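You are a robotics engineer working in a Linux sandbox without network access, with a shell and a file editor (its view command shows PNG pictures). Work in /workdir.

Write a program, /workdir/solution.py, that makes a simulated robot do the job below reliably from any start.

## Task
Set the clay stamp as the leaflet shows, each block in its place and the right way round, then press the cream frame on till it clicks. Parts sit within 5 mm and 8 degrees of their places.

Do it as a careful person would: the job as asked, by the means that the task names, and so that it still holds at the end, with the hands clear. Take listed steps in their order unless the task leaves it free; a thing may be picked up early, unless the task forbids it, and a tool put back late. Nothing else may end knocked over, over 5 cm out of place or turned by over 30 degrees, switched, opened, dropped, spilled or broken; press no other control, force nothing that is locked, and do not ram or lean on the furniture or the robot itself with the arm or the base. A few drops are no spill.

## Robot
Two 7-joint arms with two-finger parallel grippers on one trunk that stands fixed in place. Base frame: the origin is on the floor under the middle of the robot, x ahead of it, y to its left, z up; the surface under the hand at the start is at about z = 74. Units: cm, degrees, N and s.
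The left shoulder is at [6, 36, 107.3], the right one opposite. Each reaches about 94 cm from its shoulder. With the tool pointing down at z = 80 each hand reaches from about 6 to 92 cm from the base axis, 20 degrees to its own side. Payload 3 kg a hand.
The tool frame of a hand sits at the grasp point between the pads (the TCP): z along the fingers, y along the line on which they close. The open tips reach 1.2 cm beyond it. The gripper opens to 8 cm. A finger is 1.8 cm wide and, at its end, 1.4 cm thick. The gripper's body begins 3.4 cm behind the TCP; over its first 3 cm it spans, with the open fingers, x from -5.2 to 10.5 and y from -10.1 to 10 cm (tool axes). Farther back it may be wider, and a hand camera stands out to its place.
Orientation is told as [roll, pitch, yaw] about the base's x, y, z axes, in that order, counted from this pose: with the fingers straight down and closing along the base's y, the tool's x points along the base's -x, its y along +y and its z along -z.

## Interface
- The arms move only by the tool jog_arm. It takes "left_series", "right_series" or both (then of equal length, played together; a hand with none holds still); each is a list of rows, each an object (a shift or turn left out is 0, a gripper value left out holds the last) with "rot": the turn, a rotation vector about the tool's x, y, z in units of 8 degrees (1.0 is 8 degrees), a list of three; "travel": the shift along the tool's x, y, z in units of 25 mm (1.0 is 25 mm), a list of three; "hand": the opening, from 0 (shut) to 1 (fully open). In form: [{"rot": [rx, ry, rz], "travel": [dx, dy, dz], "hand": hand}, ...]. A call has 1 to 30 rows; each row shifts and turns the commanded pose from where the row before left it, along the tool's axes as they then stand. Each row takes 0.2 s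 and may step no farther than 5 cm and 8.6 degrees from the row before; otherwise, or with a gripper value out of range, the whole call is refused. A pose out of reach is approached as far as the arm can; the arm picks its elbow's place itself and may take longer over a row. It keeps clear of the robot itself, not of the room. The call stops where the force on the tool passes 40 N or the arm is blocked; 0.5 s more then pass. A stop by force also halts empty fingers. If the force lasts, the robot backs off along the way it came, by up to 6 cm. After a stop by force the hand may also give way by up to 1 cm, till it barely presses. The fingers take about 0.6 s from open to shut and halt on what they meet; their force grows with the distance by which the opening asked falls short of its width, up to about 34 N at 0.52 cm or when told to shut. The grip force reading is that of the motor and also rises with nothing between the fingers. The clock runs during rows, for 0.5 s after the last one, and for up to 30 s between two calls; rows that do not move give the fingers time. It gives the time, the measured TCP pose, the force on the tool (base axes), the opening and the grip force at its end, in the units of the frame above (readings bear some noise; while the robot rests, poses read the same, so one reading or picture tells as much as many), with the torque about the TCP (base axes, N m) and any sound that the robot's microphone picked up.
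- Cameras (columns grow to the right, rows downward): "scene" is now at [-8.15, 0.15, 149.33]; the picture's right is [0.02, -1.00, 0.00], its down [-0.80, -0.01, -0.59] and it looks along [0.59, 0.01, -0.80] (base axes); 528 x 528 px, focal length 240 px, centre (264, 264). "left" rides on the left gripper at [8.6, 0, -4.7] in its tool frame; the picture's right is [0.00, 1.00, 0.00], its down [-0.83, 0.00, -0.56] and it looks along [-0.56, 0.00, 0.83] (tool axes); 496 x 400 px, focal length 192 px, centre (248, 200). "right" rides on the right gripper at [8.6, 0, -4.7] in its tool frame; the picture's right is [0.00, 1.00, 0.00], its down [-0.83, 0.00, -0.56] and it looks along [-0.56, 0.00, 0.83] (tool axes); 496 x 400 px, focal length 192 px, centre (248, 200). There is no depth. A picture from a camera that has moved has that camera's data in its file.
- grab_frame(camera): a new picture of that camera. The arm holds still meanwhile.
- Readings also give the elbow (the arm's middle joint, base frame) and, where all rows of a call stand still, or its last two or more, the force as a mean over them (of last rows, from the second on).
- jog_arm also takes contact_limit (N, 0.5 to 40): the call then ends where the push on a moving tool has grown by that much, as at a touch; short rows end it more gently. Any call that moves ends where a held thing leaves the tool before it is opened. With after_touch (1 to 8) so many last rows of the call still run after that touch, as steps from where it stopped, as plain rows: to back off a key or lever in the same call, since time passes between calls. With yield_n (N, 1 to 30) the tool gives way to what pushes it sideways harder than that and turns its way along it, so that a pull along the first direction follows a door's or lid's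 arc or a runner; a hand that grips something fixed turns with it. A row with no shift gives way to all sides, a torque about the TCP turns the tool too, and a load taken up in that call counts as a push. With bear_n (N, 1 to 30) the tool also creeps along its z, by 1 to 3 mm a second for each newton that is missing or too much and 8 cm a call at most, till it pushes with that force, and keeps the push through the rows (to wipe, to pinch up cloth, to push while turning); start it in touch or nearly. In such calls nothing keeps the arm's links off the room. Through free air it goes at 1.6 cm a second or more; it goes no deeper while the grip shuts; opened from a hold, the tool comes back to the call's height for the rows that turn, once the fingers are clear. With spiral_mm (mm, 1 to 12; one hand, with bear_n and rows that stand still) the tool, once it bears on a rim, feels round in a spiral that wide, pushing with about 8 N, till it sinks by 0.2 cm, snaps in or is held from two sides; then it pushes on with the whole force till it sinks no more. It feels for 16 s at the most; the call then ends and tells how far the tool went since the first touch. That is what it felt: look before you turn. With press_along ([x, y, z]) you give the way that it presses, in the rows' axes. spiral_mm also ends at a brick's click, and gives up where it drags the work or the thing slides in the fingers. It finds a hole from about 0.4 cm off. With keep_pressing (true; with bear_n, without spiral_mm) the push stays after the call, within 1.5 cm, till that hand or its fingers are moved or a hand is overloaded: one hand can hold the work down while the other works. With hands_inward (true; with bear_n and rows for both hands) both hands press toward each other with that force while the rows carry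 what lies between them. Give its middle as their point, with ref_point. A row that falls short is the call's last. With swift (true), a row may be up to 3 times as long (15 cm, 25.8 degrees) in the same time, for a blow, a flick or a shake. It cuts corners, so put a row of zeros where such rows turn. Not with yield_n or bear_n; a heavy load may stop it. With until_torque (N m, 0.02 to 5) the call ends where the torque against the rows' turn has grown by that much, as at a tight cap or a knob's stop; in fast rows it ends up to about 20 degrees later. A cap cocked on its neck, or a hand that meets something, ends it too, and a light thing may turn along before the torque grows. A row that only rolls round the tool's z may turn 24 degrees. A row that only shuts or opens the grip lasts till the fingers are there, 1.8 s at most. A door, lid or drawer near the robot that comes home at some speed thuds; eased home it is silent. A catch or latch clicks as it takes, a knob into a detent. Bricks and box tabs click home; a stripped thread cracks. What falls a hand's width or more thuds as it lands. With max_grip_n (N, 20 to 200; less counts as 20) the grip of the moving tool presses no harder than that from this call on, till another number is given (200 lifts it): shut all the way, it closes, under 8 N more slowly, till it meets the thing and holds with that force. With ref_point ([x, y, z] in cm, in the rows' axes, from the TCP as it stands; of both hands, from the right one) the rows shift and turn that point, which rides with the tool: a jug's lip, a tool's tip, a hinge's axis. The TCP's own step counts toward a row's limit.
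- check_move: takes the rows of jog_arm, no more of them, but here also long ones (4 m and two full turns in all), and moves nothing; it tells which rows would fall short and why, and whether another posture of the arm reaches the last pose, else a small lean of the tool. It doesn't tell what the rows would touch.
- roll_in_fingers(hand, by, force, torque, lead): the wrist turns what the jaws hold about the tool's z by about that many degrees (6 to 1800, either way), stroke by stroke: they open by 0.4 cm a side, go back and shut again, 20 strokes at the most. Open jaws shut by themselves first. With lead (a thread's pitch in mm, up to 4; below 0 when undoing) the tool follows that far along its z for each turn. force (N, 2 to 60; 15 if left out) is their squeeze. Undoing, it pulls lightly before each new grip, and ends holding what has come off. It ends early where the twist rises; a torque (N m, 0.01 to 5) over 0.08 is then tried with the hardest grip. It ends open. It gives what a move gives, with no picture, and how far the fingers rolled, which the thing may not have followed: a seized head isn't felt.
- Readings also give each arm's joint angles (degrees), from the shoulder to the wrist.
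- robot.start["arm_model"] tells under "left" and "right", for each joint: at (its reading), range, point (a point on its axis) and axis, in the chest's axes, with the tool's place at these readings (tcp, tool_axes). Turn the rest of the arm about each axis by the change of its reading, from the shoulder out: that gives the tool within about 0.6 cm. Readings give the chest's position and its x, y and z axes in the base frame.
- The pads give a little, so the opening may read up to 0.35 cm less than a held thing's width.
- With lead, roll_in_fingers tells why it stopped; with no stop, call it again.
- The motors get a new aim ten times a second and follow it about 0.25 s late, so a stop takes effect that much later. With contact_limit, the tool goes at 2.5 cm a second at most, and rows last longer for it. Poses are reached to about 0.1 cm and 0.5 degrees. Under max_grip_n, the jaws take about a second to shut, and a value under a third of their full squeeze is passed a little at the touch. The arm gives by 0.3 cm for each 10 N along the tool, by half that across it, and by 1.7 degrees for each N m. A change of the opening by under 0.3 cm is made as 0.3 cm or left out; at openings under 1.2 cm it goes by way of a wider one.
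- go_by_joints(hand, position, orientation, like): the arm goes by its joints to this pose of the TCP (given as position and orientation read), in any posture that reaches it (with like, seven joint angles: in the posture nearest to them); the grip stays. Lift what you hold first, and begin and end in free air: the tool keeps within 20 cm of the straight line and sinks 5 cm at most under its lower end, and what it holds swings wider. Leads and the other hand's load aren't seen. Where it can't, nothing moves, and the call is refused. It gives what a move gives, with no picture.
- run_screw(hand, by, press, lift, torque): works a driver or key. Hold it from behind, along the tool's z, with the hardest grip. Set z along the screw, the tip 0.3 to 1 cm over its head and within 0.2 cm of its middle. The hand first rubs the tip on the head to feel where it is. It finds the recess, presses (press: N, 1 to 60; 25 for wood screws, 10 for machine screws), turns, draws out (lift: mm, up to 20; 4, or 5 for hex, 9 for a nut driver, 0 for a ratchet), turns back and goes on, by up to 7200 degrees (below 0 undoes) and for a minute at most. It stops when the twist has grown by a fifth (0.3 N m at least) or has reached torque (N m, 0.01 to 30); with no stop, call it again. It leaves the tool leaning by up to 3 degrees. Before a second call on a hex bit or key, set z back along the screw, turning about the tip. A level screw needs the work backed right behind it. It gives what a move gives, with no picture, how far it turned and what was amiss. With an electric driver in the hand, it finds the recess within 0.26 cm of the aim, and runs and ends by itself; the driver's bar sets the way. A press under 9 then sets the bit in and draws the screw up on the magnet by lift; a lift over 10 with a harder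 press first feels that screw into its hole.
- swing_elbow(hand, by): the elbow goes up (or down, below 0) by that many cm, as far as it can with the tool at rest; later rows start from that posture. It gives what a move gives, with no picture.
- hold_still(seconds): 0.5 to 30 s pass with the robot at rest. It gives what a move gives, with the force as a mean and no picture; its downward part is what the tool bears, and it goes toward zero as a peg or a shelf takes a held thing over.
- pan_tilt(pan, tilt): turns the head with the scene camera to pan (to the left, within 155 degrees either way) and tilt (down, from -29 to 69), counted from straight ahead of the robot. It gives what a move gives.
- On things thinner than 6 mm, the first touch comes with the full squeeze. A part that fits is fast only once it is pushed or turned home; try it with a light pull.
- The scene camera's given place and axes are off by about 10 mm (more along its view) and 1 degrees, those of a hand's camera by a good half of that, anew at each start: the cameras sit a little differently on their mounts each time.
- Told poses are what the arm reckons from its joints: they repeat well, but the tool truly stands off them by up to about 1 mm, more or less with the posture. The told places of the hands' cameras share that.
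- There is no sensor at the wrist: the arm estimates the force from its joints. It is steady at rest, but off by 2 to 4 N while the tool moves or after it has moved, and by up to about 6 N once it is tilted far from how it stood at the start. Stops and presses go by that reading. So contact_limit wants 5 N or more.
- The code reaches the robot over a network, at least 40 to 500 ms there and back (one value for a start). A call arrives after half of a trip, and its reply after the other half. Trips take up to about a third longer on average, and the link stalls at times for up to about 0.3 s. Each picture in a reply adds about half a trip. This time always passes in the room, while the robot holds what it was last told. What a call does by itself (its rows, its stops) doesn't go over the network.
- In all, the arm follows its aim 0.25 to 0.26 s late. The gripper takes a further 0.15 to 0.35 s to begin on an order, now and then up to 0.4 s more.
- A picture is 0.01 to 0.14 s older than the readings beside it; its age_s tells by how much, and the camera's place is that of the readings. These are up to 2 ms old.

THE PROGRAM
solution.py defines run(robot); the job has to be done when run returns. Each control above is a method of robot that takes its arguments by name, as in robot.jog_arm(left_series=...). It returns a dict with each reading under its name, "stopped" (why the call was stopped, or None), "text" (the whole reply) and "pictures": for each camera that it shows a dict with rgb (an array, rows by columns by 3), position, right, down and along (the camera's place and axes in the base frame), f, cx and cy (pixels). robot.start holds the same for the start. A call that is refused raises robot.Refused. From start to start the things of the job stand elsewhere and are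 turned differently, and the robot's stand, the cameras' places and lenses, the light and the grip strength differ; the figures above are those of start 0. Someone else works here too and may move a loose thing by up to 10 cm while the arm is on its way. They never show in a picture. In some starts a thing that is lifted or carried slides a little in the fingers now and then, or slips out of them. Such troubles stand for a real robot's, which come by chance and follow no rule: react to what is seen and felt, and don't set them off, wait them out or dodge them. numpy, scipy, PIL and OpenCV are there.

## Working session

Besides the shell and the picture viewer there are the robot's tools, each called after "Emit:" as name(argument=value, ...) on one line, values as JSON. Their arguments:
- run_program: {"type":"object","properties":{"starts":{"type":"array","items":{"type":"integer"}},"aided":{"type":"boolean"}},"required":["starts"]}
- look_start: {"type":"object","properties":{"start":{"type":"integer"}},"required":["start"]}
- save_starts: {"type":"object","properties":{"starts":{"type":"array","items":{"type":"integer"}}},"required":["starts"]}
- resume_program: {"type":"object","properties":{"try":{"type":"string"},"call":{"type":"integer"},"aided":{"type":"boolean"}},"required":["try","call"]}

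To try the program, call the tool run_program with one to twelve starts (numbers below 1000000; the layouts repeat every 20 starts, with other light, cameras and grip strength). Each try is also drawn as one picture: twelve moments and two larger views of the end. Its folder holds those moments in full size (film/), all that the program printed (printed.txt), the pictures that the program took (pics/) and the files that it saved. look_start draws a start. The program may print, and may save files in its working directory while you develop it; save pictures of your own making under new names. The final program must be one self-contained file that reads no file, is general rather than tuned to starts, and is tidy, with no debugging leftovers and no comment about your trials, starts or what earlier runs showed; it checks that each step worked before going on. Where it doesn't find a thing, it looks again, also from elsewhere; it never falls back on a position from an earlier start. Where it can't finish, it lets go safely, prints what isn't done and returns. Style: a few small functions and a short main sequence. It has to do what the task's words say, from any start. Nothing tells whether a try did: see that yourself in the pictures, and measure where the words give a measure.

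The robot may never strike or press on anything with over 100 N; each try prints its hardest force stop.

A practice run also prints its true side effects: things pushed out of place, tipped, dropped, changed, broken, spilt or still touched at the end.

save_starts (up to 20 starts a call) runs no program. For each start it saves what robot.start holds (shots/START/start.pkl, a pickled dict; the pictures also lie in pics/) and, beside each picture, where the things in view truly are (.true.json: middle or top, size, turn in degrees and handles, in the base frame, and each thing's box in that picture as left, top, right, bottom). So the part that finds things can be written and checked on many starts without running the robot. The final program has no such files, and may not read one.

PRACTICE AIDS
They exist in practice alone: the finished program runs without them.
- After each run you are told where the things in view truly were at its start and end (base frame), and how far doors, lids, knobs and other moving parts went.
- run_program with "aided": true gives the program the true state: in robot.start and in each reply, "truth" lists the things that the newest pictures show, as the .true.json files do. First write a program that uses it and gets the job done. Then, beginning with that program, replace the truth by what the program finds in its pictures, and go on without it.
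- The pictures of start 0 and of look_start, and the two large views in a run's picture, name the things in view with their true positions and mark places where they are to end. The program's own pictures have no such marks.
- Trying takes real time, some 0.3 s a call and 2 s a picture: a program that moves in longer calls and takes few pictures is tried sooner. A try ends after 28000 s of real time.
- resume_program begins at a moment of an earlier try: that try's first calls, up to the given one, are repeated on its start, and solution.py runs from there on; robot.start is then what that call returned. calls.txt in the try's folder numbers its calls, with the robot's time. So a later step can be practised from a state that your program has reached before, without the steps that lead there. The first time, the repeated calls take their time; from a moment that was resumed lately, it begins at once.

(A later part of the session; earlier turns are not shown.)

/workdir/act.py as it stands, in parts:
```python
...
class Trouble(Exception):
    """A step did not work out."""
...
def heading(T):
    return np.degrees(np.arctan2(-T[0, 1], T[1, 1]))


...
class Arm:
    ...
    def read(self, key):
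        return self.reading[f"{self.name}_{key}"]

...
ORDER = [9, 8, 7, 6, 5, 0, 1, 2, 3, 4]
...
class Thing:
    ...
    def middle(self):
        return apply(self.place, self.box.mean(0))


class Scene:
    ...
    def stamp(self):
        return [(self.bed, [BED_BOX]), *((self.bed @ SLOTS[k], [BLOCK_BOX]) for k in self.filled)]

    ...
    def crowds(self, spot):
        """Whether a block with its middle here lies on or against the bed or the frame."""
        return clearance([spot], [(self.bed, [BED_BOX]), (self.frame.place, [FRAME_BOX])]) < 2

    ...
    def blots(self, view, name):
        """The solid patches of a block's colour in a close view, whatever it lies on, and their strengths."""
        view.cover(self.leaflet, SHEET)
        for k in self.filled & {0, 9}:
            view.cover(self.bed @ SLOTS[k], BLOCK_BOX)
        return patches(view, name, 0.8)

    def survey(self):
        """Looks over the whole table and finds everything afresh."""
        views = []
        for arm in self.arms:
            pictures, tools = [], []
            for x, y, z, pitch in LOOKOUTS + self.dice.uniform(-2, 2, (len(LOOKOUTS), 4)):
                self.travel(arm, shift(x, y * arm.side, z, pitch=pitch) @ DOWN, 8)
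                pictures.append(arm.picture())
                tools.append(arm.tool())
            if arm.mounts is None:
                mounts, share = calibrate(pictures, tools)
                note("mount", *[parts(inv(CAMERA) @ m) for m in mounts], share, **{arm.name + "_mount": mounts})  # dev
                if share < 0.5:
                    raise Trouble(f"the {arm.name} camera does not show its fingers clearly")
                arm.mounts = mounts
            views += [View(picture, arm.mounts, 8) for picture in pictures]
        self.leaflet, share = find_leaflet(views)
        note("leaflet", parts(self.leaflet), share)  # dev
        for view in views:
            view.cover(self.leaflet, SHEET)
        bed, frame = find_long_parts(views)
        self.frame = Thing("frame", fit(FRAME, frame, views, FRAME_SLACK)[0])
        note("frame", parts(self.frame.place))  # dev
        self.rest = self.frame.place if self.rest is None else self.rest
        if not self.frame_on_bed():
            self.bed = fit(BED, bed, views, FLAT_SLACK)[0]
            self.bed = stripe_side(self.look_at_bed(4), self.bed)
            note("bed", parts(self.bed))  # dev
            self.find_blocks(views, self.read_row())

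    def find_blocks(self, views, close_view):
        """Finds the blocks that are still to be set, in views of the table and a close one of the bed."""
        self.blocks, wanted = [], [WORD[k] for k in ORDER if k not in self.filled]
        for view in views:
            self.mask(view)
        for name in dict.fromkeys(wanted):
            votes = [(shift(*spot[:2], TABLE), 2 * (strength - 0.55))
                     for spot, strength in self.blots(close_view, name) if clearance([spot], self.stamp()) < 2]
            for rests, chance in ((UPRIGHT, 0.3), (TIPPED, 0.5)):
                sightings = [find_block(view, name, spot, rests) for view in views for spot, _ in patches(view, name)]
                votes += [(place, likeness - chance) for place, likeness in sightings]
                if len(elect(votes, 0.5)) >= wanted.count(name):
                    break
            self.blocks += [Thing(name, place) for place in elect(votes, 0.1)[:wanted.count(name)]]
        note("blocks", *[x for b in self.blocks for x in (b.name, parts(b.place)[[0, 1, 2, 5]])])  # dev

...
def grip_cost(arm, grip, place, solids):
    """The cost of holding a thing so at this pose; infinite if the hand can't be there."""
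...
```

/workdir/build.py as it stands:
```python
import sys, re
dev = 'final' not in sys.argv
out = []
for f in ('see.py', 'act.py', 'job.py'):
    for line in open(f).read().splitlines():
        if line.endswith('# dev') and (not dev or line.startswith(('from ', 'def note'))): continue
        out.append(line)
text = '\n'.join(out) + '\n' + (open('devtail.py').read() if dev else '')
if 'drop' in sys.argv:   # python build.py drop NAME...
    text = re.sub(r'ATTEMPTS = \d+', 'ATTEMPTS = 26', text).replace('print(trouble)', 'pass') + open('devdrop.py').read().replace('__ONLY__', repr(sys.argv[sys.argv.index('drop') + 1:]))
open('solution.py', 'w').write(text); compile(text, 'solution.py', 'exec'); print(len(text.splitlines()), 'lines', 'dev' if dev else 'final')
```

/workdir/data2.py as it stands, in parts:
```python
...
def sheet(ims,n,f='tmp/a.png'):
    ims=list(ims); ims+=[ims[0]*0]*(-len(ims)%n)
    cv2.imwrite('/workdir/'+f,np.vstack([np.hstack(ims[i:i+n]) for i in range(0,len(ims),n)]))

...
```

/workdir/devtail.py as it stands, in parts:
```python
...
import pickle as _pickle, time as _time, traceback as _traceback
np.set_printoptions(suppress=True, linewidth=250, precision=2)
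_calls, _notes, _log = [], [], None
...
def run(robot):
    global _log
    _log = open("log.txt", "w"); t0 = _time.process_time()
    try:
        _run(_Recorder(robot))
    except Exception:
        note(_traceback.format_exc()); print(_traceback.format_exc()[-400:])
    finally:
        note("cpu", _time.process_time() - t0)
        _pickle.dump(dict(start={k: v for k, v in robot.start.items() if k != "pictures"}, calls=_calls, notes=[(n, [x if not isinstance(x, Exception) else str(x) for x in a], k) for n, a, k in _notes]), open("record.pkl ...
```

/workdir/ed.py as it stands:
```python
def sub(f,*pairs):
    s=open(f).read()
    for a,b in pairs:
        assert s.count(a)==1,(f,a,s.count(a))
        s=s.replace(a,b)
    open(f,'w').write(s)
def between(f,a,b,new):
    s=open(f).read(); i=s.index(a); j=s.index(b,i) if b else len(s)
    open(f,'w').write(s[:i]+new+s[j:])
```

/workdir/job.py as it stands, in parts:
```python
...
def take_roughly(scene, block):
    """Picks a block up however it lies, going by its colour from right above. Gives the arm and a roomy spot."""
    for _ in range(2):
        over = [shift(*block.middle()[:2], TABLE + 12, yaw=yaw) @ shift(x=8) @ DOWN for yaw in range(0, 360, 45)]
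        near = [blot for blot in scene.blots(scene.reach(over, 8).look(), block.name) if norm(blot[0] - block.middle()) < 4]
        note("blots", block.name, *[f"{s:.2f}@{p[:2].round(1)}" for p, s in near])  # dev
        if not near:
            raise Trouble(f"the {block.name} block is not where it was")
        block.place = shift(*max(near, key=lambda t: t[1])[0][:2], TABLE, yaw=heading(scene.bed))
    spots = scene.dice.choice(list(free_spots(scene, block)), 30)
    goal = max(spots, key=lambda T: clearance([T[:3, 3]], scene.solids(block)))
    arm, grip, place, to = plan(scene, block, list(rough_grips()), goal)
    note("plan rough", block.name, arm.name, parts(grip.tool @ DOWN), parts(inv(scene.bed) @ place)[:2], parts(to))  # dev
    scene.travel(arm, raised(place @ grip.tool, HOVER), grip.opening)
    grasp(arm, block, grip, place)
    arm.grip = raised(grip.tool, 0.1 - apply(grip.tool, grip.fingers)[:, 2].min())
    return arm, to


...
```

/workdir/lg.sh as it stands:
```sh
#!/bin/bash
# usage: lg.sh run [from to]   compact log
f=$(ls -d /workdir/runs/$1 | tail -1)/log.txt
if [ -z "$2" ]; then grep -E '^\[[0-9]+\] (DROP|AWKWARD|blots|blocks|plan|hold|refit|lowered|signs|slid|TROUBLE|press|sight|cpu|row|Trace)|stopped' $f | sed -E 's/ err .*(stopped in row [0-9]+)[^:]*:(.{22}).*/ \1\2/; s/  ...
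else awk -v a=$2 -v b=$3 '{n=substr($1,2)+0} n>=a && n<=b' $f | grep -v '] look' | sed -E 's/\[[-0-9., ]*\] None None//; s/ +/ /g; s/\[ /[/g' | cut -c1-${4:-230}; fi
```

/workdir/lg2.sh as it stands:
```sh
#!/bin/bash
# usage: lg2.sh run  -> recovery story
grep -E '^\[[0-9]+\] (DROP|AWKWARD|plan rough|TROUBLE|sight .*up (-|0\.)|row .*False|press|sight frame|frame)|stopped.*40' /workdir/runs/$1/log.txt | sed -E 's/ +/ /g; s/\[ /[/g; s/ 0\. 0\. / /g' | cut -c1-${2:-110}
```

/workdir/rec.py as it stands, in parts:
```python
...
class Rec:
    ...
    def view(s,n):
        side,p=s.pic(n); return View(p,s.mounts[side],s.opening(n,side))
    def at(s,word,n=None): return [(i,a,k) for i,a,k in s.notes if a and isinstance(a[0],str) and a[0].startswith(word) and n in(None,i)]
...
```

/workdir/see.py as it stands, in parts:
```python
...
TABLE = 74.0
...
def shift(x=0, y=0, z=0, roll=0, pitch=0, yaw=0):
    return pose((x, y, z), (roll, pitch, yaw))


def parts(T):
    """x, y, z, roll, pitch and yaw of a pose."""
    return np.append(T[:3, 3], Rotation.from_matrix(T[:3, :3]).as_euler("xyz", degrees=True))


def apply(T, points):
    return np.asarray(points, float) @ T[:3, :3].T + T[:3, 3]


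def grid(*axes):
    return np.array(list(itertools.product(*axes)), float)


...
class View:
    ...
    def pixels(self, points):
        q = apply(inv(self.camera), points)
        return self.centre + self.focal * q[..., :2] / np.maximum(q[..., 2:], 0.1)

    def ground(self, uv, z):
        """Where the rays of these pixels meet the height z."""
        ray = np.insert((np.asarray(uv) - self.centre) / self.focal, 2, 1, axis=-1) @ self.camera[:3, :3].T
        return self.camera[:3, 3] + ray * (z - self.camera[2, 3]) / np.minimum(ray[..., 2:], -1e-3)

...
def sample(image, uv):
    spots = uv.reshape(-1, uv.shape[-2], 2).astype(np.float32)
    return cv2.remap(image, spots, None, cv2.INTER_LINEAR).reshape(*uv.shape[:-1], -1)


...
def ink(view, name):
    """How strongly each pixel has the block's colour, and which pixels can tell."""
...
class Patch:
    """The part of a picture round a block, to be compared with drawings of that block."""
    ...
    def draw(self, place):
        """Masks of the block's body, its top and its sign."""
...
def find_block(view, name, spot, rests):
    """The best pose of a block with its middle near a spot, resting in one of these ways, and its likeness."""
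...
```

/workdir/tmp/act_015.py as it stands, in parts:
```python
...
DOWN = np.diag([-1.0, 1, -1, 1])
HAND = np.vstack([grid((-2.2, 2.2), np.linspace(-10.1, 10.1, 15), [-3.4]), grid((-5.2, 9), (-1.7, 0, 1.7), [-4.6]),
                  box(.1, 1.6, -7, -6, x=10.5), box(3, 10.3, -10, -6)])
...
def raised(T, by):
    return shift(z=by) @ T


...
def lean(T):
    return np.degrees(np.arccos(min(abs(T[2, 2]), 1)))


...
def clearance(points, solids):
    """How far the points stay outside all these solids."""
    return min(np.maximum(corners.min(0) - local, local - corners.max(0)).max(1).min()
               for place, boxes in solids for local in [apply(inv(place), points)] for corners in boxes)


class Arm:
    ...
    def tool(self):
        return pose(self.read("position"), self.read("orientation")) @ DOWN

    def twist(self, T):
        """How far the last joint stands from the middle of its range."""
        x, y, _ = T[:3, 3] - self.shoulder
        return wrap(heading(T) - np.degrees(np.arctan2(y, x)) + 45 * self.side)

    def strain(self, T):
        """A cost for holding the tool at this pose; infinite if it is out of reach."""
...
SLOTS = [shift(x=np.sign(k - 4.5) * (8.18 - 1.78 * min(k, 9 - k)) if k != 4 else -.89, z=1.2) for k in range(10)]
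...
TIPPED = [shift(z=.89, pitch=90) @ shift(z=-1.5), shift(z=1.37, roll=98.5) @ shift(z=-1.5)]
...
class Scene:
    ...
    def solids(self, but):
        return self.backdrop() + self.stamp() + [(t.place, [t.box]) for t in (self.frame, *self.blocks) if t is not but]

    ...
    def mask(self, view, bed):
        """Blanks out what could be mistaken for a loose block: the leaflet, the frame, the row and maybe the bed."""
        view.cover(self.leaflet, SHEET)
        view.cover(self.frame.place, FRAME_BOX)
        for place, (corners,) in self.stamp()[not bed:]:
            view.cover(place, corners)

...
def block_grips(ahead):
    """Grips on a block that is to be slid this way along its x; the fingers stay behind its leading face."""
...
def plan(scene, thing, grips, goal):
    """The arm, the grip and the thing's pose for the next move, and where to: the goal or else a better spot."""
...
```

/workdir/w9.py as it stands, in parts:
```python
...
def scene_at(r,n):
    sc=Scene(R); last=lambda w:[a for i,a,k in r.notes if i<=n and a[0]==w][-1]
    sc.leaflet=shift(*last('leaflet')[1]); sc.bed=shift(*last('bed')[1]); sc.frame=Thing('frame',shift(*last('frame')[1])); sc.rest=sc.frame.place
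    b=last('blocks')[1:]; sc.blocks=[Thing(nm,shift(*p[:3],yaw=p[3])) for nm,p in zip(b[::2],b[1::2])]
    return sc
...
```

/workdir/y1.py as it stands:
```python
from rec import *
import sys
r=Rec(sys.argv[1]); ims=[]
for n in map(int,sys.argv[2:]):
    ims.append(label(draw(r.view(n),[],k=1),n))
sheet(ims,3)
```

```bash
cd /workdir && cat > z2.py <<'EOF'
import warnings; warnings.simplefilter('ignore')
from w9 import *
r=Rec('020_start63'); sc=scene_at(r,151); sc.filled={9,8}
t=[b for b in sc.blocks if b.name=='R'][0]
v=r.view(168); sc.mask(v); p,l=find_block(v,'R',np.array([50,-40,75.5]),TIPPED); print(parts(p),l)
for dz in (0,.075):
    t.place=raised(p,dz); sol=sc.solids(t)
    for g in list(block_grips(1))[-8:]:
        T=t.place@g.tool
        if lean(T)<60 and T[2,2]<0: print(parts(g.tool@DOWN).round(),'lean',lean(T).round(),[(round(a.strain(T),1),round(a.twist(T))) for a in sc.arms],apply(T,HAND)[:,2].min()-74,apply(T,g.fingers)[:,2].min()-74,clearance(apply(T,HAND),sol),clearance(apply(T,g.fingers),sol))
    try: print(parts(plan(sc,t,list(block_grips(1)),sc.bed@SLOTS[7])[3]))
    except Trouble as e: print(e)
EOF
python z2.py; sed -n '/^class Grip/,/^def rough/p' tmp/act_015.py
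```

```text
[ 51.25 -39.5   74.89 151.57  90.     0.  ] 0.8842447400093079
[ -1.   0.   2.   0. -48.   0.] lean 42.0 [(inf, -46), (inf, 170)] 1.5721318696073467 0.1190795709907917 16.694129466628908 20.785605341103647
[ -1.   0.   2.   0.  48. 180.] lean 42.0 [(inf, 134), (0.0, -10)] -1.000770649062133 0.1190795709907917 16.694129466628908 20.785605341103647
no hand can take the R
[ -1.   0.   2.   0. -48.   0.] lean 42.0 [(inf, -46), (inf, 170)] 1.6471318696073496 0.19407957099079454 16.694129466628908 20.785605341103647
[ -1.   0.   2.   0.  48. 180.] lean 42.0 [(inf, 134), (0.0, -10)] -0.9257706490621302 0.19407957099079454 16.694129466628908 20.785605341103647
no hand can take the R
class Grip:
    """A way to hold a thing: the tool's pose on it, the width held and the opening to come down with."""

    def __init__(self, at, yaw, pitch, width, final, cost=0):
        self.tool = pose(at, (0, pitch, yaw)) @ DOWN
        self.width, self.opening, self.final, self.cost = width, width + (2 if width > 4 else 1.2), final, cost
        self.fingers = np.vstack([(FINGER + (0, self.opening / 2, 0)) * (1, side, 1) for side in (-1, 1)])


def tips(pitch):
    """How far under the TCP the fingers reach when the tool leans."""
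    return 1.2 * np.cos(np.radians(pitch)) + 0.93 * abs(np.sin(np.radians(pitch)))


def block_grips(ahead):
    """Grips on a block that is to be slid this way along its x; the fingers stay behind its leading face."""
    for yaw, pitch in itertools.product((0, 90, 180, 270), (0, 15, -15, 30, -30, 42, -42)):
        across_y = yaw % 180 == 0
        yield Grip((-ahead * across_y * (0.2 + 0.012 * abs(pitch)), 0, 1.1 + tips(pitch)), yaw, pitch,
                   2.4 if across_y else 1.78, across_y and abs(pitch) < 20)
    for yaw, pitch in itertools.product((0, 90, 180, 270), (48, -48)):
        yield Grip(apply(shift(z=1.65, pitch=pitch, yaw=yaw), (0, 0, 1)), yaw, pitch, 1.78 if yaw % 180 else 2.4, False)


def frame_grips():
    for yaw, along, pitch in itertools.product((0, 180), (1.5, 4, -2), (0, 12, -12, 25, -25)):
        for y, width in ((0, 5), (1.89, 1.22), (-1.89, 1.22)):
            yield Grip((along if yaw else -along, y, 0.15 + tips(pitch)), yaw, pitch, width, y == 0, abs(along - 1.5) / 2)


def grip_cost(arm, grip, place, solids):
    """The cost of holding a thing so at this pose; infinite if the hand can't be there."""
    T = place @ grip.tool
    cost = arm.strain(T) + lean(T) / 8 + grip.cost
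    if cost < np.inf:
        hand, fingers = apply(T, HAND), apply(T, grip.fingers)
        room = min(clearance(hand, solids) - 0.4, hand[:, 2].min() - TABLE - 0.4, clearance(fingers, solids) + 0.05)
        cost = cost + 0.2 / (room + 0.1) if room > 0 and fingers[:, 2].min() > TABLE else np.inf
    return cost + apart(arm.aim, T)[0] / 200 + abs(arm.twist(T) - arm.twist(arm.aim)) / 600


def free_spots(scene, thing):
    """Poses on the bare table, within easy reach, at which a thing can be set down; the nearest first."""
    solids, yaw, rim = scene.solids(thing) + [(scene.rest, [box(10, 4, -1, 1)])], heading(thing.place), outline(thing.box)
    spots = [shift(x, y, TABLE, yaw=yaw + turn) for x, y, turn in grid(range(42, 72, 4), range(-32, 33, 4), range(0, 360, 45))]
    spots.sort(key=lambda T: np.dot(apart(T, thing.place), (1, 0.1)))
    return (T for T in spots if clearance(apply(T, rim), solids) > 3.5)


def plan(scene, thing, grips, goal):
    """The arm, the grip and the thing's pose for the next move, and where to: the goal or else a better spot."""
    solids, holds = scene.solids(thing), list(itertools.product(scene.arms, grips))
    halves = [shift(yaw=yaw) for yaw in ((0, 180) if thing.name in ("frame", "star", "O", "I") else (0,))]
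    picks = [(grip_cost(arm, grip, thing.place @ half, solids), arm, grip, half) for arm, grip in holds for half in halves]
    picks = sorted((pick for pick in picks if pick[0] < np.inf), key=lambda t: t[0])
    puts = {(arm, grip): grip_cost(arm, grip, goal, scene.backdrop()) for arm, grip in holds if grip.final}
    cost, arm, grip, half = min(((cost + puts.get((arm, grip), np.inf), arm, grip, half) for cost, arm, grip, half in picks),
                                key=lambda t: t[0], default=[np.inf] * 4)
    if cost < np.inf:
        return arm, grip, thing.place @ half, goal
    easiest = sorted((hold for hold in puts if puts[hold] < np.inf), key=puts.get)[:4]
    handy = (spot for spot in free_spots(scene, thing)
             if any(arm.strain(spot @ half @ grip.tool) < 0.6 for arm, grip in easiest for half in halves))
    spots = list(itertools.islice(handy, 150))
    tilts = UPRIGHT + (ON_EDGE if thing is not scene.frame else [])
    for tilt, (_, arm, grip, half), spot in itertools.product(tilts, picks, spots):
        if grip_cost(arm, grip, spot @ tilt @ half, solids) < np.inf:
            return arm, grip, thing.place @ half, spot @ tilt @ half
    raise Trouble(f"no hand can take the {thing.name}")
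```

```bash
cd /workdir && cat > z2.py <<'EOF'
import warnings; warnings.simplefilter('ignore')
from w9 import *
for run,n,xys in (('020_start63',151,((55,3.6),(46,-40))),('020_start65',194,((66,40),(62,24))),('020_start78',200,((49,15),(46,-40),(58,-8)))):
  r=Rec(run); sc=scene_at(r,n); sc.filled={9,8}
  t=[b for b in sc.blocks if b.name=='R'][0]
  for xy in xys:
    o=''
    for yaw in range(0,360,30):
        t.place=shift(*xy,74,yaw=yaw)@TIPPED[0]
        grips=list(block_grips(1)); n=sum(grip_cost(a,g,t.place,sc.solids(t))<np.inf for a in sc.arms for g in grips)
        try: arm,grip,place,to=plan(sc,t,grips,sc.bed@SLOTS[7]); o+=f' {n}:{lean(to):.0f}'
        except Trouble: o+=f' {n}:X'
    print(run,xy,o)
EOF
python z2.py;  ./lg.sh 020_start63 183 190 200
```

```text
020_start63 (55, 3.6)  2:15 1:15 2:15 2:15 2:15 0:X 0:X 0:X 0:X 0:X 0:X 0:X
020_start63 (46, -40)  2:15 2:15 2:15 2:15 2:15 2:15 2:15 0:X 0:X 2:15 2:15 2:15
020_start65 (66, 40)  1:15 2:15 2:15 2:15 0:X 0:X 2:15 2:15 2:15 2:15 2:15 2:15
020_start65 (62, 24)  2:15 2:15 2:15 2:15 0:X 2:15 4:15 4:15 4:15 2:15 1:15 2:15
020_start78 (49, 15)  2:15 2:15 2:15 0:X 2:15 4:15 4:15 4:15 4:15 1:15 4:15 4:15
020_start78 (46, -40)  2:15 2:15 2:15 2:15 2:15 2:15 2:15 0:X 0:X 2:15 2:15 2:15
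020_start78 (58, -8)  1:15 1:15 0:X 0:X 0:X 0:X 0:X 0:X 0:X 0:X 0:X 1:15
[183] sight R 0.85@[45.4 -41.4 75. ] up 0.0 73 0.32@[45.7 -40.5 74.1] up 1.0 74
[183] plan R right [-0.74 0. 2.32 0. -48. 0. ] [46. -40. 74.3 -0. 15. 72.83]
[184] move right [46.04 -39.14 81.91 0. 42. 72.83] err [0.06 0.06 -0. 0.18 -0.2 0.02] F [-0.8, -0.6, 0.8] 3.55 
[185] sight R 0.71@[45.5 -41.2 74.4] up 0.0 73 0.20@[45.7 -40.4 73.5] up 1.0 72
[185] AWKWARD no hand can take the R
[186] move right [45.92 -31.71 86. 0. 0. 90. ] err [-0.01 -0.02 0.03 -0. 0.2 0.1 ] F [1.0, 0.5, -0.4] 8.00 
[187] blots R 0.80@[45.8 -40.1]
[188] move right [45.77 -32.14 86. 0. 0. 90. ] err [0.01 0.01 -0.06 0. -0.3 0.2 ] F [0.6, 0.6, -1.4] 8.00 
[189] blots R 0.80@[45.8 -40.1]
[189] plan rough R right [0. 0. 1.55 0. 0. 180. ] [25.11 27.72] [46. -36. 74. 0. 0. 108.78]
[190] move right [45.77 -40.13 81.75 0. 0. 18.78] err [0.04 0.05 0.02 0. 0.3 -0.12] F [0.1, 0.9, -0.3] 6.60 
```

```bash
cd /workdir && for r in 020_start78 020_start70 020_start63; do echo $r; grep -E "plan rough|fingers|left the tool" runs/$r/log.txt | grep -A1 "plan rough" | grep fingers | awk '{printf "%s%s ",$1,$3}'; echo; grep "TROUBLE stopped" runs/$r/log.txt | cut -c1-8 | tr '\n' ' '; echo; done; ./lg.sh 020_start70 463 486 150 | grep -v "\] move"
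```

```text
020_start78
[114]2.90 [176]3.62 [214]2.94 [234]3.78 [252]3.68 [273]2.92 [294]2.92 [314]2.92 [354]2.92 [372]2.34 [408]3.08 [425]3.08 [442]3.76 [459]3.76 
[178] TR [315] TR [374] TR [460] TR 
020_start70
[71]1.71 [135]1.71 [201]2.91 [399]1.71 [414]1.71 
[203] TR [236] TR 
020_start63
[161]3.63 [176]2.95 [193]3.80 [210]3.61 [228]2.96 [248]3.80 [285]3.80 [302]3.08 [319]2.94 [336]3.09 [358]2.94 [382]2.94 [425]3.74 [442]2.94 [459]3.77 [476]3.76 [493]3.74 [510]3.77 [551]3.74 [568]3.08 [585]3.76 [605]3.08 [622]3.74 [639]3.76 

[463] fingers 0.00 24.70 
[463] DROP ('star', 5) lower_in [70.33 -13.93 80.15 0. 0. 100.91]
[463] TROUBLE test drop
[482] leaflet [95.29 0.43 74. 0. 0. -80.86] 0.66
[482] frame [80.56 -6.03 75.17 -0.59 -0.36 84.28]
[484] refit bed [0.09 0.12 0. 0. 0. 0.11] 0.74
[484] bed [68.79 -6.59 74. 0. 0. 100.64]
[486] refit bed [0.07 -0.03 0. 0. 0. -0.02] 0.75
[486] row A 0.88 0.37 0.05 -0.05 True
[486] row E 0.63 0.44 -0.05 -0.10 True
[486] row R 0.74 0.58 -0.05 -0.10 True
[486] row C 0.77 0.58 -0.05 -0.10 True
[486] row star 0.79 0.78 0.00 -0.10 True
[486] locate
[486] locate
[486] locate
[486] locate 3.15@[52. 22. 74.]
[486] locate 3.15@[52. 22. 74.]
[486] locate 3.22@[83. -23. 74.]
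[486] locate 3.22@[83. -23. 74.]
[486] locate 3.57@[61. 2. 74.]
[486] locate 3.57@[61. 2. 74.]
[486] locate 3.51@[60. -21. 74.]
[486] locate 3.51@[60. -21. 74.]
[486] blocks O [52.02 21.62 74. 135.31] V [82.63 -22.79 74. -135.48] I [60.74 1.84 74. 72.66] T [60.22 -20.96 74. 97.9 ]
[486] TROUBLE the star block was not found
```

```bash
cd /workdir && python y1.py 020_start70 486 484 && python -c "
from PIL import Image; im=Image.open('/workdir/tmp/a.png'); print(im.size)"
```

```text
(1488, 400)
```

View /workdir/tmp/a.png

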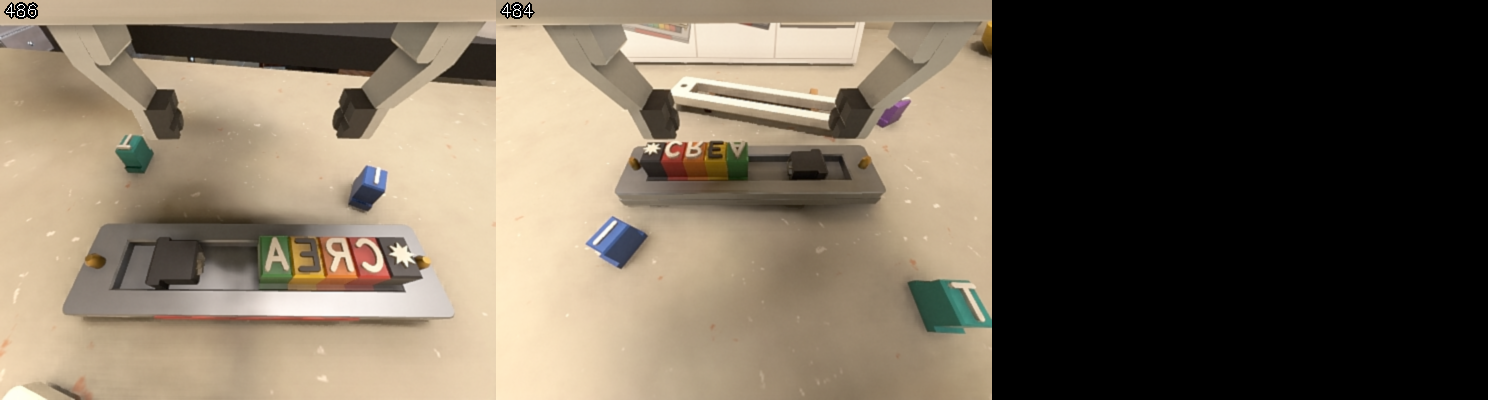

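```bash
cd /workdir && cat > z3.py <<'EOF'
import warnings; warnings.simplefilter('ignore')
from w9 import *
ims=[]
for run,n in (('020_start70',486),('020_start70',511),('020_start70',60),('019_start73',151),('020_start78',58),('020_start65',125)):
    r=Rec(run); sc=scene_at(r,n); sc.filled={9} if n>100 else set(); view=r.view(n); thick=.8
    print(run,n,[(s.round(1),round(float(t),2)) for s,t in sc.blots(view,'star')])
    def square(side): return np.ones([2 * round(side / 2 * view.focal / (view.camera[2, 3] - TABLE)) + 1] * 2)
    image, valid = ink(view, 'star'); raw=image
    image = cv2.morphologyEx(image, cv2.MORPH_TOPHAT, square(5)) - 0.2
    inked = cv2.morphologyEx((image > 0.5) * valid, cv2.MORPH_OPEN, np.ones((2, 2)))
    mask = cv2.morphologyEx(cv2.morphologyEx(inked, cv2.MORPH_CLOSE, square(0.7+thick)), cv2.MORPH_OPEN, square(thick))
    g=lambda x:np.dstack([np.clip(x,0,1)*255]*3).astype(np.uint8)[::-1,::-1][150:350]
    ims.append(np.hstack([view.rgb.astype(np.uint8)[::-1,::-1][150:350],g(image*valid/1.5),g(inked*.5+mask*.5)]))
sheet(ims,1)
EOF
python z3.py
```

```text
020_start70 486 []
020_start70 511 []
020_start70 60 [(array([64.1,  1.7, 75.5]), 1.33), (array([66.5, -6.1, 75.5]), 0.73)]
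019_start73 151 [(array([ 40.1, -20.5,  75.5]), 0.56), (array([ 42.4, -27.9,  75.5]), 0.87)]
020_start78 58 [(array([ 78.9, -11.9,  75.5]), 0.73), (array([50.5, -5.8, 75.5]), 0.91)]
020_start65 125 [(array([55.6, -5.3, 75.5]), 0.64)]
```

View /workdir/tmp/a.png

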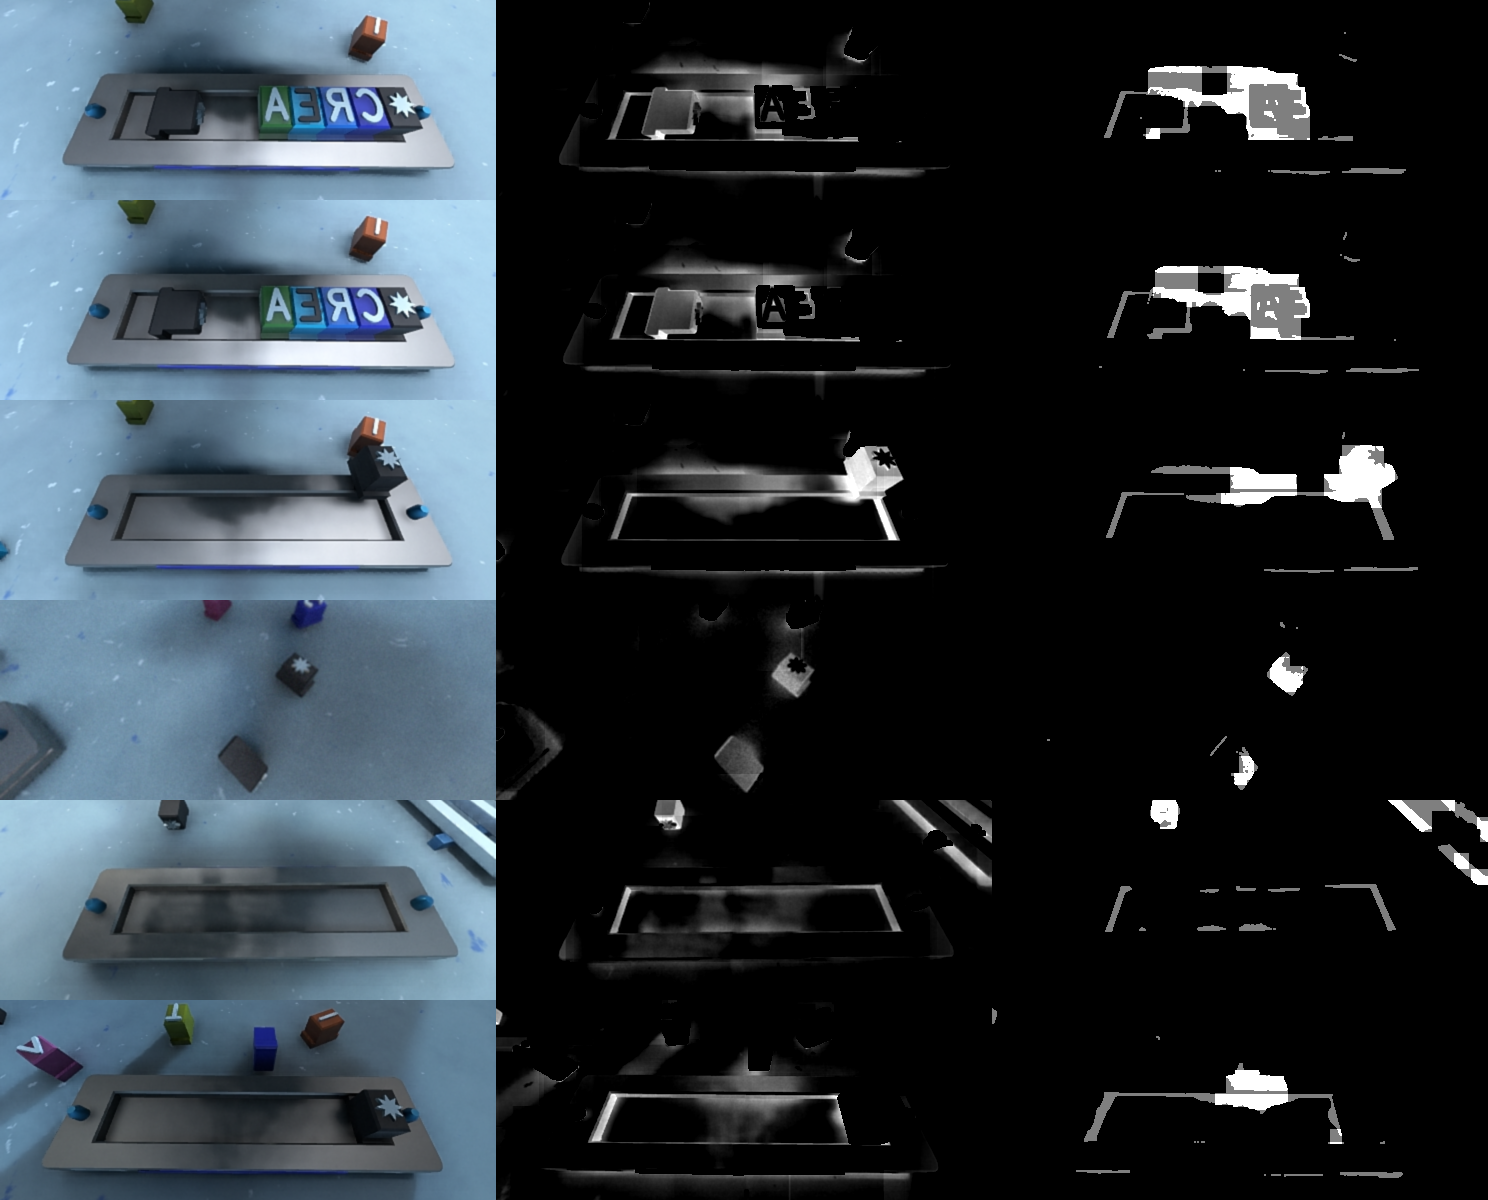

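```bash
cd /workdir && cat > z4.py <<'EOF'
import warnings; warnings.simplefilter('ignore')
from w9 import *
from multiprocessing import Pool
def one(a):
    run,n=a; r=Rec(run); sc=scene_at(r,n); view=r.view(n)
    rows=[a for i,a,k in r.at('row',n) if a[-1]]; sc.filled={9} if any(a[1]=='star' for a in rows) else set()
    if sum(a[1]=='star' for a in rows)==2: sc.filled.add(0)
    bl=[(apply(inv(sc.bed),s)[:2].round(1).tolist(),round(float(t),2)) for s,t in sc.blots(view,'star') if clearance([s],sc.stamp())<2]
    t0=time.time(); res=[find_block(view,'star',view.ground(view.pixels(s),75.5),TIPPED) for s in apply(sc.bed,grid(range(-8,9,2),[0],[2.2]))]
    res.sort(key=lambda t:-t[1])
    return f"{run} {n} {len(rows)} {bl} "+' '.join(f"{l:.2f}@{apply(inv(sc.bed)@p,(0,0,1.5))[0]:.1f}" for p,l in res[:3])+f' {time.time()-t0:.0f}s'
L=[]
for run in ('020_start70','020_start78','020_start65','020_start63','019_start73','019_start63','019_start65','019_start78','014_start63','014_start73','015_start81','015_start90','015_start96','015_start97'):
    ns=[i for i,a,k in Rec(run).at('blocks')]; L+=[(run,n) for n in (ns[:3]+ns[6:8] if run=='020_start70' else ns[:2])]
with Pool(2) as p:
    for l in p.map(one,L): print(l)
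EOF
python z4.py
```

```text
020_start70 22 0 [([0.8, 2.4], 0.73)] 0.12@-7.6 0.11@-7.0 0.09@-1.6 3s
020_start70 60 0 [([9.0, 3.2], 1.33), ([0.9, 2.2], 0.73)] 0.14@-7.6 0.11@-7.0 0.08@-1.5 3s
020_start70 124 1 [([1.7, 2.3], 0.75), ([-3.8, 3.9], 0.78)] 0.15@8.6 0.14@-7.7 0.10@-7.1 3s
020_start70 313 3 [([0.7, 2.3], 0.61)] 0.12@-7.1 0.12@-7.7 0.06@1.2 2s
020_start70 387 4 [([-0.6, 2.3], 0.74)] 0.41@7.9 0.40@3.8 0.39@5.2 3s
020_start78 22 0 [] 0.24@7.7 0.23@7.7 0.18@-7.6 3s
020_start78 58 0 [] 0.18@7.7 0.17@-1.2 0.17@0.2 3s
020_start65 22 0 [] 0.19@-7.7 0.17@-7.8 0.13@7.8 3s
020_start65 64 0 [] 0.17@-7.7 0.13@-7.8 0.12@7.8 3s
020_start63 22 0 [] 0.20@7.7 0.16@-7.1 0.16@7.7 10s
020_start63 56 0 [] 0.19@-7.6 0.17@7.8 0.16@-7.0 11s
019_start73 22 0 [] 0.21@-7.8 0.17@-3.2 0.17@-7.9 4s
019_start73 57 0 [([8.5, -0.2], 1.16)] 0.22@-7.8 0.13@-4.0 0.13@-1.8 8s
019_start63 22 0 [] 0.17@7.9 0.17@-7.7 0.16@-0.8 10s
019_start63 56 0 [] 0.17@-7.7 0.16@8.0 0.15@-7.0 8s
019_start65 22 0 [] 0.19@-7.8 0.14@7.7 0.13@-3.5 3s
019_start65 63 0 [] 0.17@-7.9 0.15@7.7 0.11@1.4 2s
019_start78 22 0 [] 0.23@7.8 0.20@7.8 0.16@-7.7 3s
019_start78 57 0 [([8.9, -2.9], 0.99)] 0.18@-1.2 0.16@-7.7 0.14@0.1 3s
014_start63 18 0 [] 0.24@-7.7 0.21@7.8 0.15@7.8 2s
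014_start63 50 0 [([8.7, -0.5], 1.0)] 0.24@-7.7 0.15@-7.0 0.11@-1.4 3s
014_start73 18 0 [] 0.26@-7.9 0.20@7.7 0.18@7.7 3s
014_start73 49 0 [([8.5, -1.0], 1.15)] 0.30@-7.9 0.16@-7.2 0.16@-3.2 2s
015_start81 35 0 [] 0.19@7.7 0.17@7.8 0.17@-7.9 2s
015_start90 18 0 [([-0.3, 0.2], 0.71)] 0.22@-8.1 0.19@1.1 0.17@-0.9 2s
015_start96 18 0 [] 0.28@-7.7 0.25@-7.7 0.19@7.8 2s
015_start97 19 0 [([-2.0, -1.2], 0.68)] 0.26@7.8 0.25@7.8 0.19@-7.8 2s
```

```bash
cd /workdir && python - <<'EOF'
s=open('z4.py').read()
i=s.index("L=[]"); j=s.index("with Pool")
open('z5.py','w').write(s[:i]+"L=[('020_start70',n) for n in (486,511,536,561)]\n"+s[j:])
EOF
python z5.py; grep -h "^\[.*\] DROP" runs/0{14,19,20}_*/log.txt | wc -l
```

```text
020_start70 486 5 [] 0.36@5.1 0.21@1.3 0.19@3.0 2s
020_start70 511 5 [] 0.38@5.1 0.27@4.7 0.22@1.8 2s
020_start70 536 5 [] 0.39@5.5 0.30@4.0 0.25@1.9 2s
020_start70 561 5 [] 0.44@5.1 0.28@5.1 0.23@1.8 2s
48
```

```bash
cd /workdir && cat > z6.py <<'EOF'
import warnings; warnings.simplefilter('ignore')
from w9 import *
r=Rec('020_start70'); n=486; sc=scene_at(r,n); view=r.view(n)
print(parts(sc.bed))
s=view.ground(view.pixels(apply(sc.bed,(-5.1,0,2.2))),75.5); print(s, view.pixels(s))
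P=Patch(view,'star',s); p,l=find_block(view,'star',s,TIPPED); print(parts(p),l,P.ink.min(),P.ink.max(),P.valid.mean())
ims=[P.ink/2,P.valid,P.seen+.5,P.draw(p)[0]]
cv2.imwrite('tmp/a.png',cv2.resize(np.hstack([np.clip(x,0,1)*255 for x in ims]).astype(np.uint8),None,fx=3,fy=3))
EOF
python z6.py
```

```text
[ 68.79  -6.59  74.     0.     0.   100.64]
[ 69.58 -11.9   75.5 ] [317.56 137.1 ]
[ 68.28 -12.6   74.89 -23.56  90.     0.  ] 0.15260463953018188 -0.13138814 2.2776158 1.0
```

View /workdir/tmp/a.png

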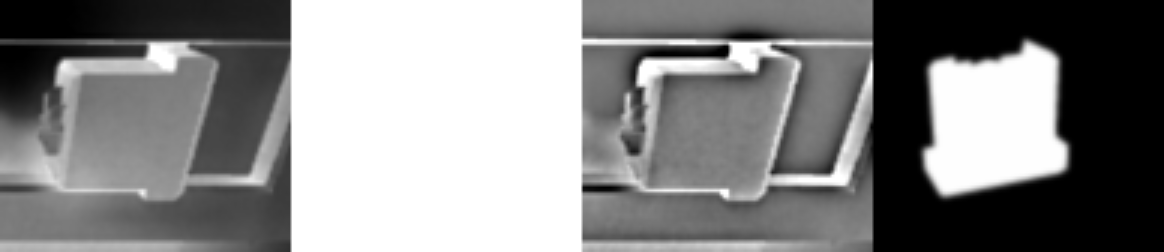

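```bash
cd /workdir && cat > z7.py <<'EOF'
import warnings; warnings.simplefilter('ignore')
from w9 import *
from multiprocessing import Pool
def one(run):
    r=Rec(run); o=run[:3]+run[-3:]+':'
    for n in [i for i,a,k in r.at('blocks')][:12]:
        sc=scene_at(r,n); view=r.view(n); rows=[a for i,a,k in r.at('row',n) if a[-1]]; m=len(rows); sc.filled=set(ORDER[:m])
        floor=apply(sc.bed,[(x,0,1.2) for x in np.arange(-8.5,8.5,.1) if all(abs(x-SLOTS[k][0,3])>1.5 for k in sc.filled)])
        if len(floor)<4: continue
        t=sample(view.tone,view.pixels(floor)); st=norm(t[2:]-t[:-2],axis=1)
        stray=[b.name for b in sc.blocks if abs(apply(inv(sc.bed),b.middle())[1])<2.5 and abs(apply(inv(sc.bed),b.middle())[0])<10]
        o+=f" {st.max():.2f}"+(f"({''.join(s[0] for s in stray)})" if stray else '')+(f"@{apply(inv(sc.bed),floor[1:-1][st>.3].mean(0))[0]:.0f}" if st.max()>.3 else '')
    return o
import os
with Pool(2) as p:
    for l in p.map(one,[d for d in sorted(os.listdir('runs')) if d[:3] in('015','019','020')]): print(l)
EOF
python z7.py
```

```text
multiprocessing.pool.RemoteTraceback: 
"""
Traceback (most recent call last):
  File "/workdir/z7.py", line 8, in one
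    floor=apply(sc.bed,[(x,0,1.2) for x in np.arange(-8.5,8.5,.1) if all(abs(x-SLOTS[k][0,3])>1.5 for k in sc.filled)])
  File "/workdir/see.py", line 35, in apply
    return np.asarray(points, float) @ T[:3, :3].T + T[:3, 3]
           ~~~~~~~~~~~~~~~~~~~~~~~~~~^~~~~~~~~~~~~
ValueError: matmul: Input operand 1 has a mismatch in its core dimension 0, with gufunc signature (n?,k),(k,m?)->(n?,m?) (size 3 is different from 0)
"""

The above exception was the direct cause of the following exception:

Traceback (most recent call last):
  File "/workdir/z7.py", line 16, in <module>
    for l in p.map(one,[d for d in sorted(os.listdir('runs')) if d[:3] in('015','019','020')]): print(l)
             ~~~~~^^^^^^^^^^^^^^^^^^^^^^^^^^^^^^^^^^^^^^^^^^^^^^^^^^^^^^^^^^^^^^^^^^^^^^^^^^^^
ValueError: matmul: Input operand 1 has a mismatch in its core dimension 0, with gufunc signature (n?,k),(k,m?)->(n?,m?) (size 3 is different from 0)
```

```bash
cd /workdir && sed -i 's/        floor=apply(sc.bed,\[/        if m==10: continue\n        floor=apply(sc.bed,[(0,0,1.2)][:0]+[/' z7.py && sed -i 's/if m==10: continue/if m>=9: continue/' z7.py && python z7.py
```

```text
015t81: 0.09
015t82: 0.20
015t84: 0.13
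015t87: 0.12
015t90: 0.14
015t92: 0.18
015t95: 0.14
015t96: 0.11
015t97: 0.08
015t99: 0.20 0.18
019t63: 0.12 0.20 0.24 0.19 0.14 0.38(A)@-0 0.34(A)@-0 0.12 0.09 0.55(V)@-2
019t65: 0.11 0.09 0.45@6 1.02@-7 0.10 0.11 1.41(sC)@5 1.44(sC)@5 0.12 0.32@6 0.11 0.10
019t73: 0.12 1.21(s)@7 0.15 0.11 0.97@4 0.99(C)@5 0.20 0.16 0.14 0.10 0.20 0.27(V)
019t78: 0.17 0.39@8 0.35(C)@5 0.18 0.18 0.13 0.18 0.09 0.13 0.12 0.12 0.11
020t63: 0.15 0.15 0.17 0.18 0.20 0.14 0.20
020t65: 0.18 0.15 0.47@6 0.24 0.15 0.15 0.15
020t70: 0.20 0.17 0.26 0.19 0.20 0.20 0.19 1.31(A)@-5 0.88@-5 1.01@-5 1.07@-5 1.01@-5
020t78: 0.19 0.18 0.37(C)@5 0.61@3 0.16 0.15 0.16
```

```bash
cd /workdir && cat > /tmp/e2.py <<'EOF'
import sys; sys.path.insert(0,'/workdir')
from ed import *
sub('act.py',
 ('''    def survey(self):''','''    def clutter(self, view):
        """The spot in the free part of the channel where a sharp edge crosses its floor, if any: something lies there."""
        free = [x for x in np.arange(-8.5, 8.5, .2) if all(abs(x - SLOTS[k][0, 3]) > 1.5 for k in self.filled)]
        floor = apply(self.bed, grid(free or [0], [0], [1.2]))
        edges = floor[1:][norm(np.diff(sample(view.tone, view.pixels(floor)), axis=0), axis=1) > 0.3]
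        return [edges.mean(0)] if len(edges) else []

    def survey(self):'''),
 ("""            for rests, chance in""","""            votes += [(shift(*spot[:2], TABLE), 0.15) for spot in self.clutter(close_view)]
            for rests, chance in"""))
sub('job.py',
 ("""        if not near:
            raise Trouble(f"the {block.name} block is not where it was")
        block.place = shift(*max(near, key=lambda t: t[1])[0][:2], TABLE, yaw=heading(scene.bed))
""","""        if not near and not scene.crowds(block.middle()):
            raise Trouble(f"the {block.name} block is not where it was")
        spot, _ = max(near, key=lambda t: t[1], default=(block.middle(), 0))
        block.place = shift(*spot[:2], TABLE, yaw=heading(scene.bed if scene.crowds(spot) else block.place))
"""))
sub('devtail.py',("np.set_printoptions","__import__('warnings').simplefilter('ignore')\nnp.set_printoptions"))
EOF
python /tmp/e2.py && cat > z8.py <<'EOF'
import warnings; warnings.simplefilter('ignore')
from w9 import *
r=Rec('020_start70'); sc=scene_at(r,486); sc.filled={9,8,7,6,5}; print(sc.clutter(r.view(486))); sc.filled=set(range(10)); print(sc.clutter(r.view(486))); sc.filled=set(range(10))-{4}; print(sc.clutter(r.view(486)))
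EOF
python z8.py; python build.py drop star O V I T A E R C; sed -i 's/| cut -c1-${2:-110}/| cut -c1-${2:-110} | head -${3:-45}/' lg2.sh; sed -i 's/print(_traceback.format_exc()\[-400:\])/print(_traceback.format_exc()[-120:])/' devtail.py; python build.py drop star O V I T A E R C
```

```text
[array([ 69.62, -11.05,  75.2 ])]
[]
[]
1168 lines dev
1168 lines dev
```

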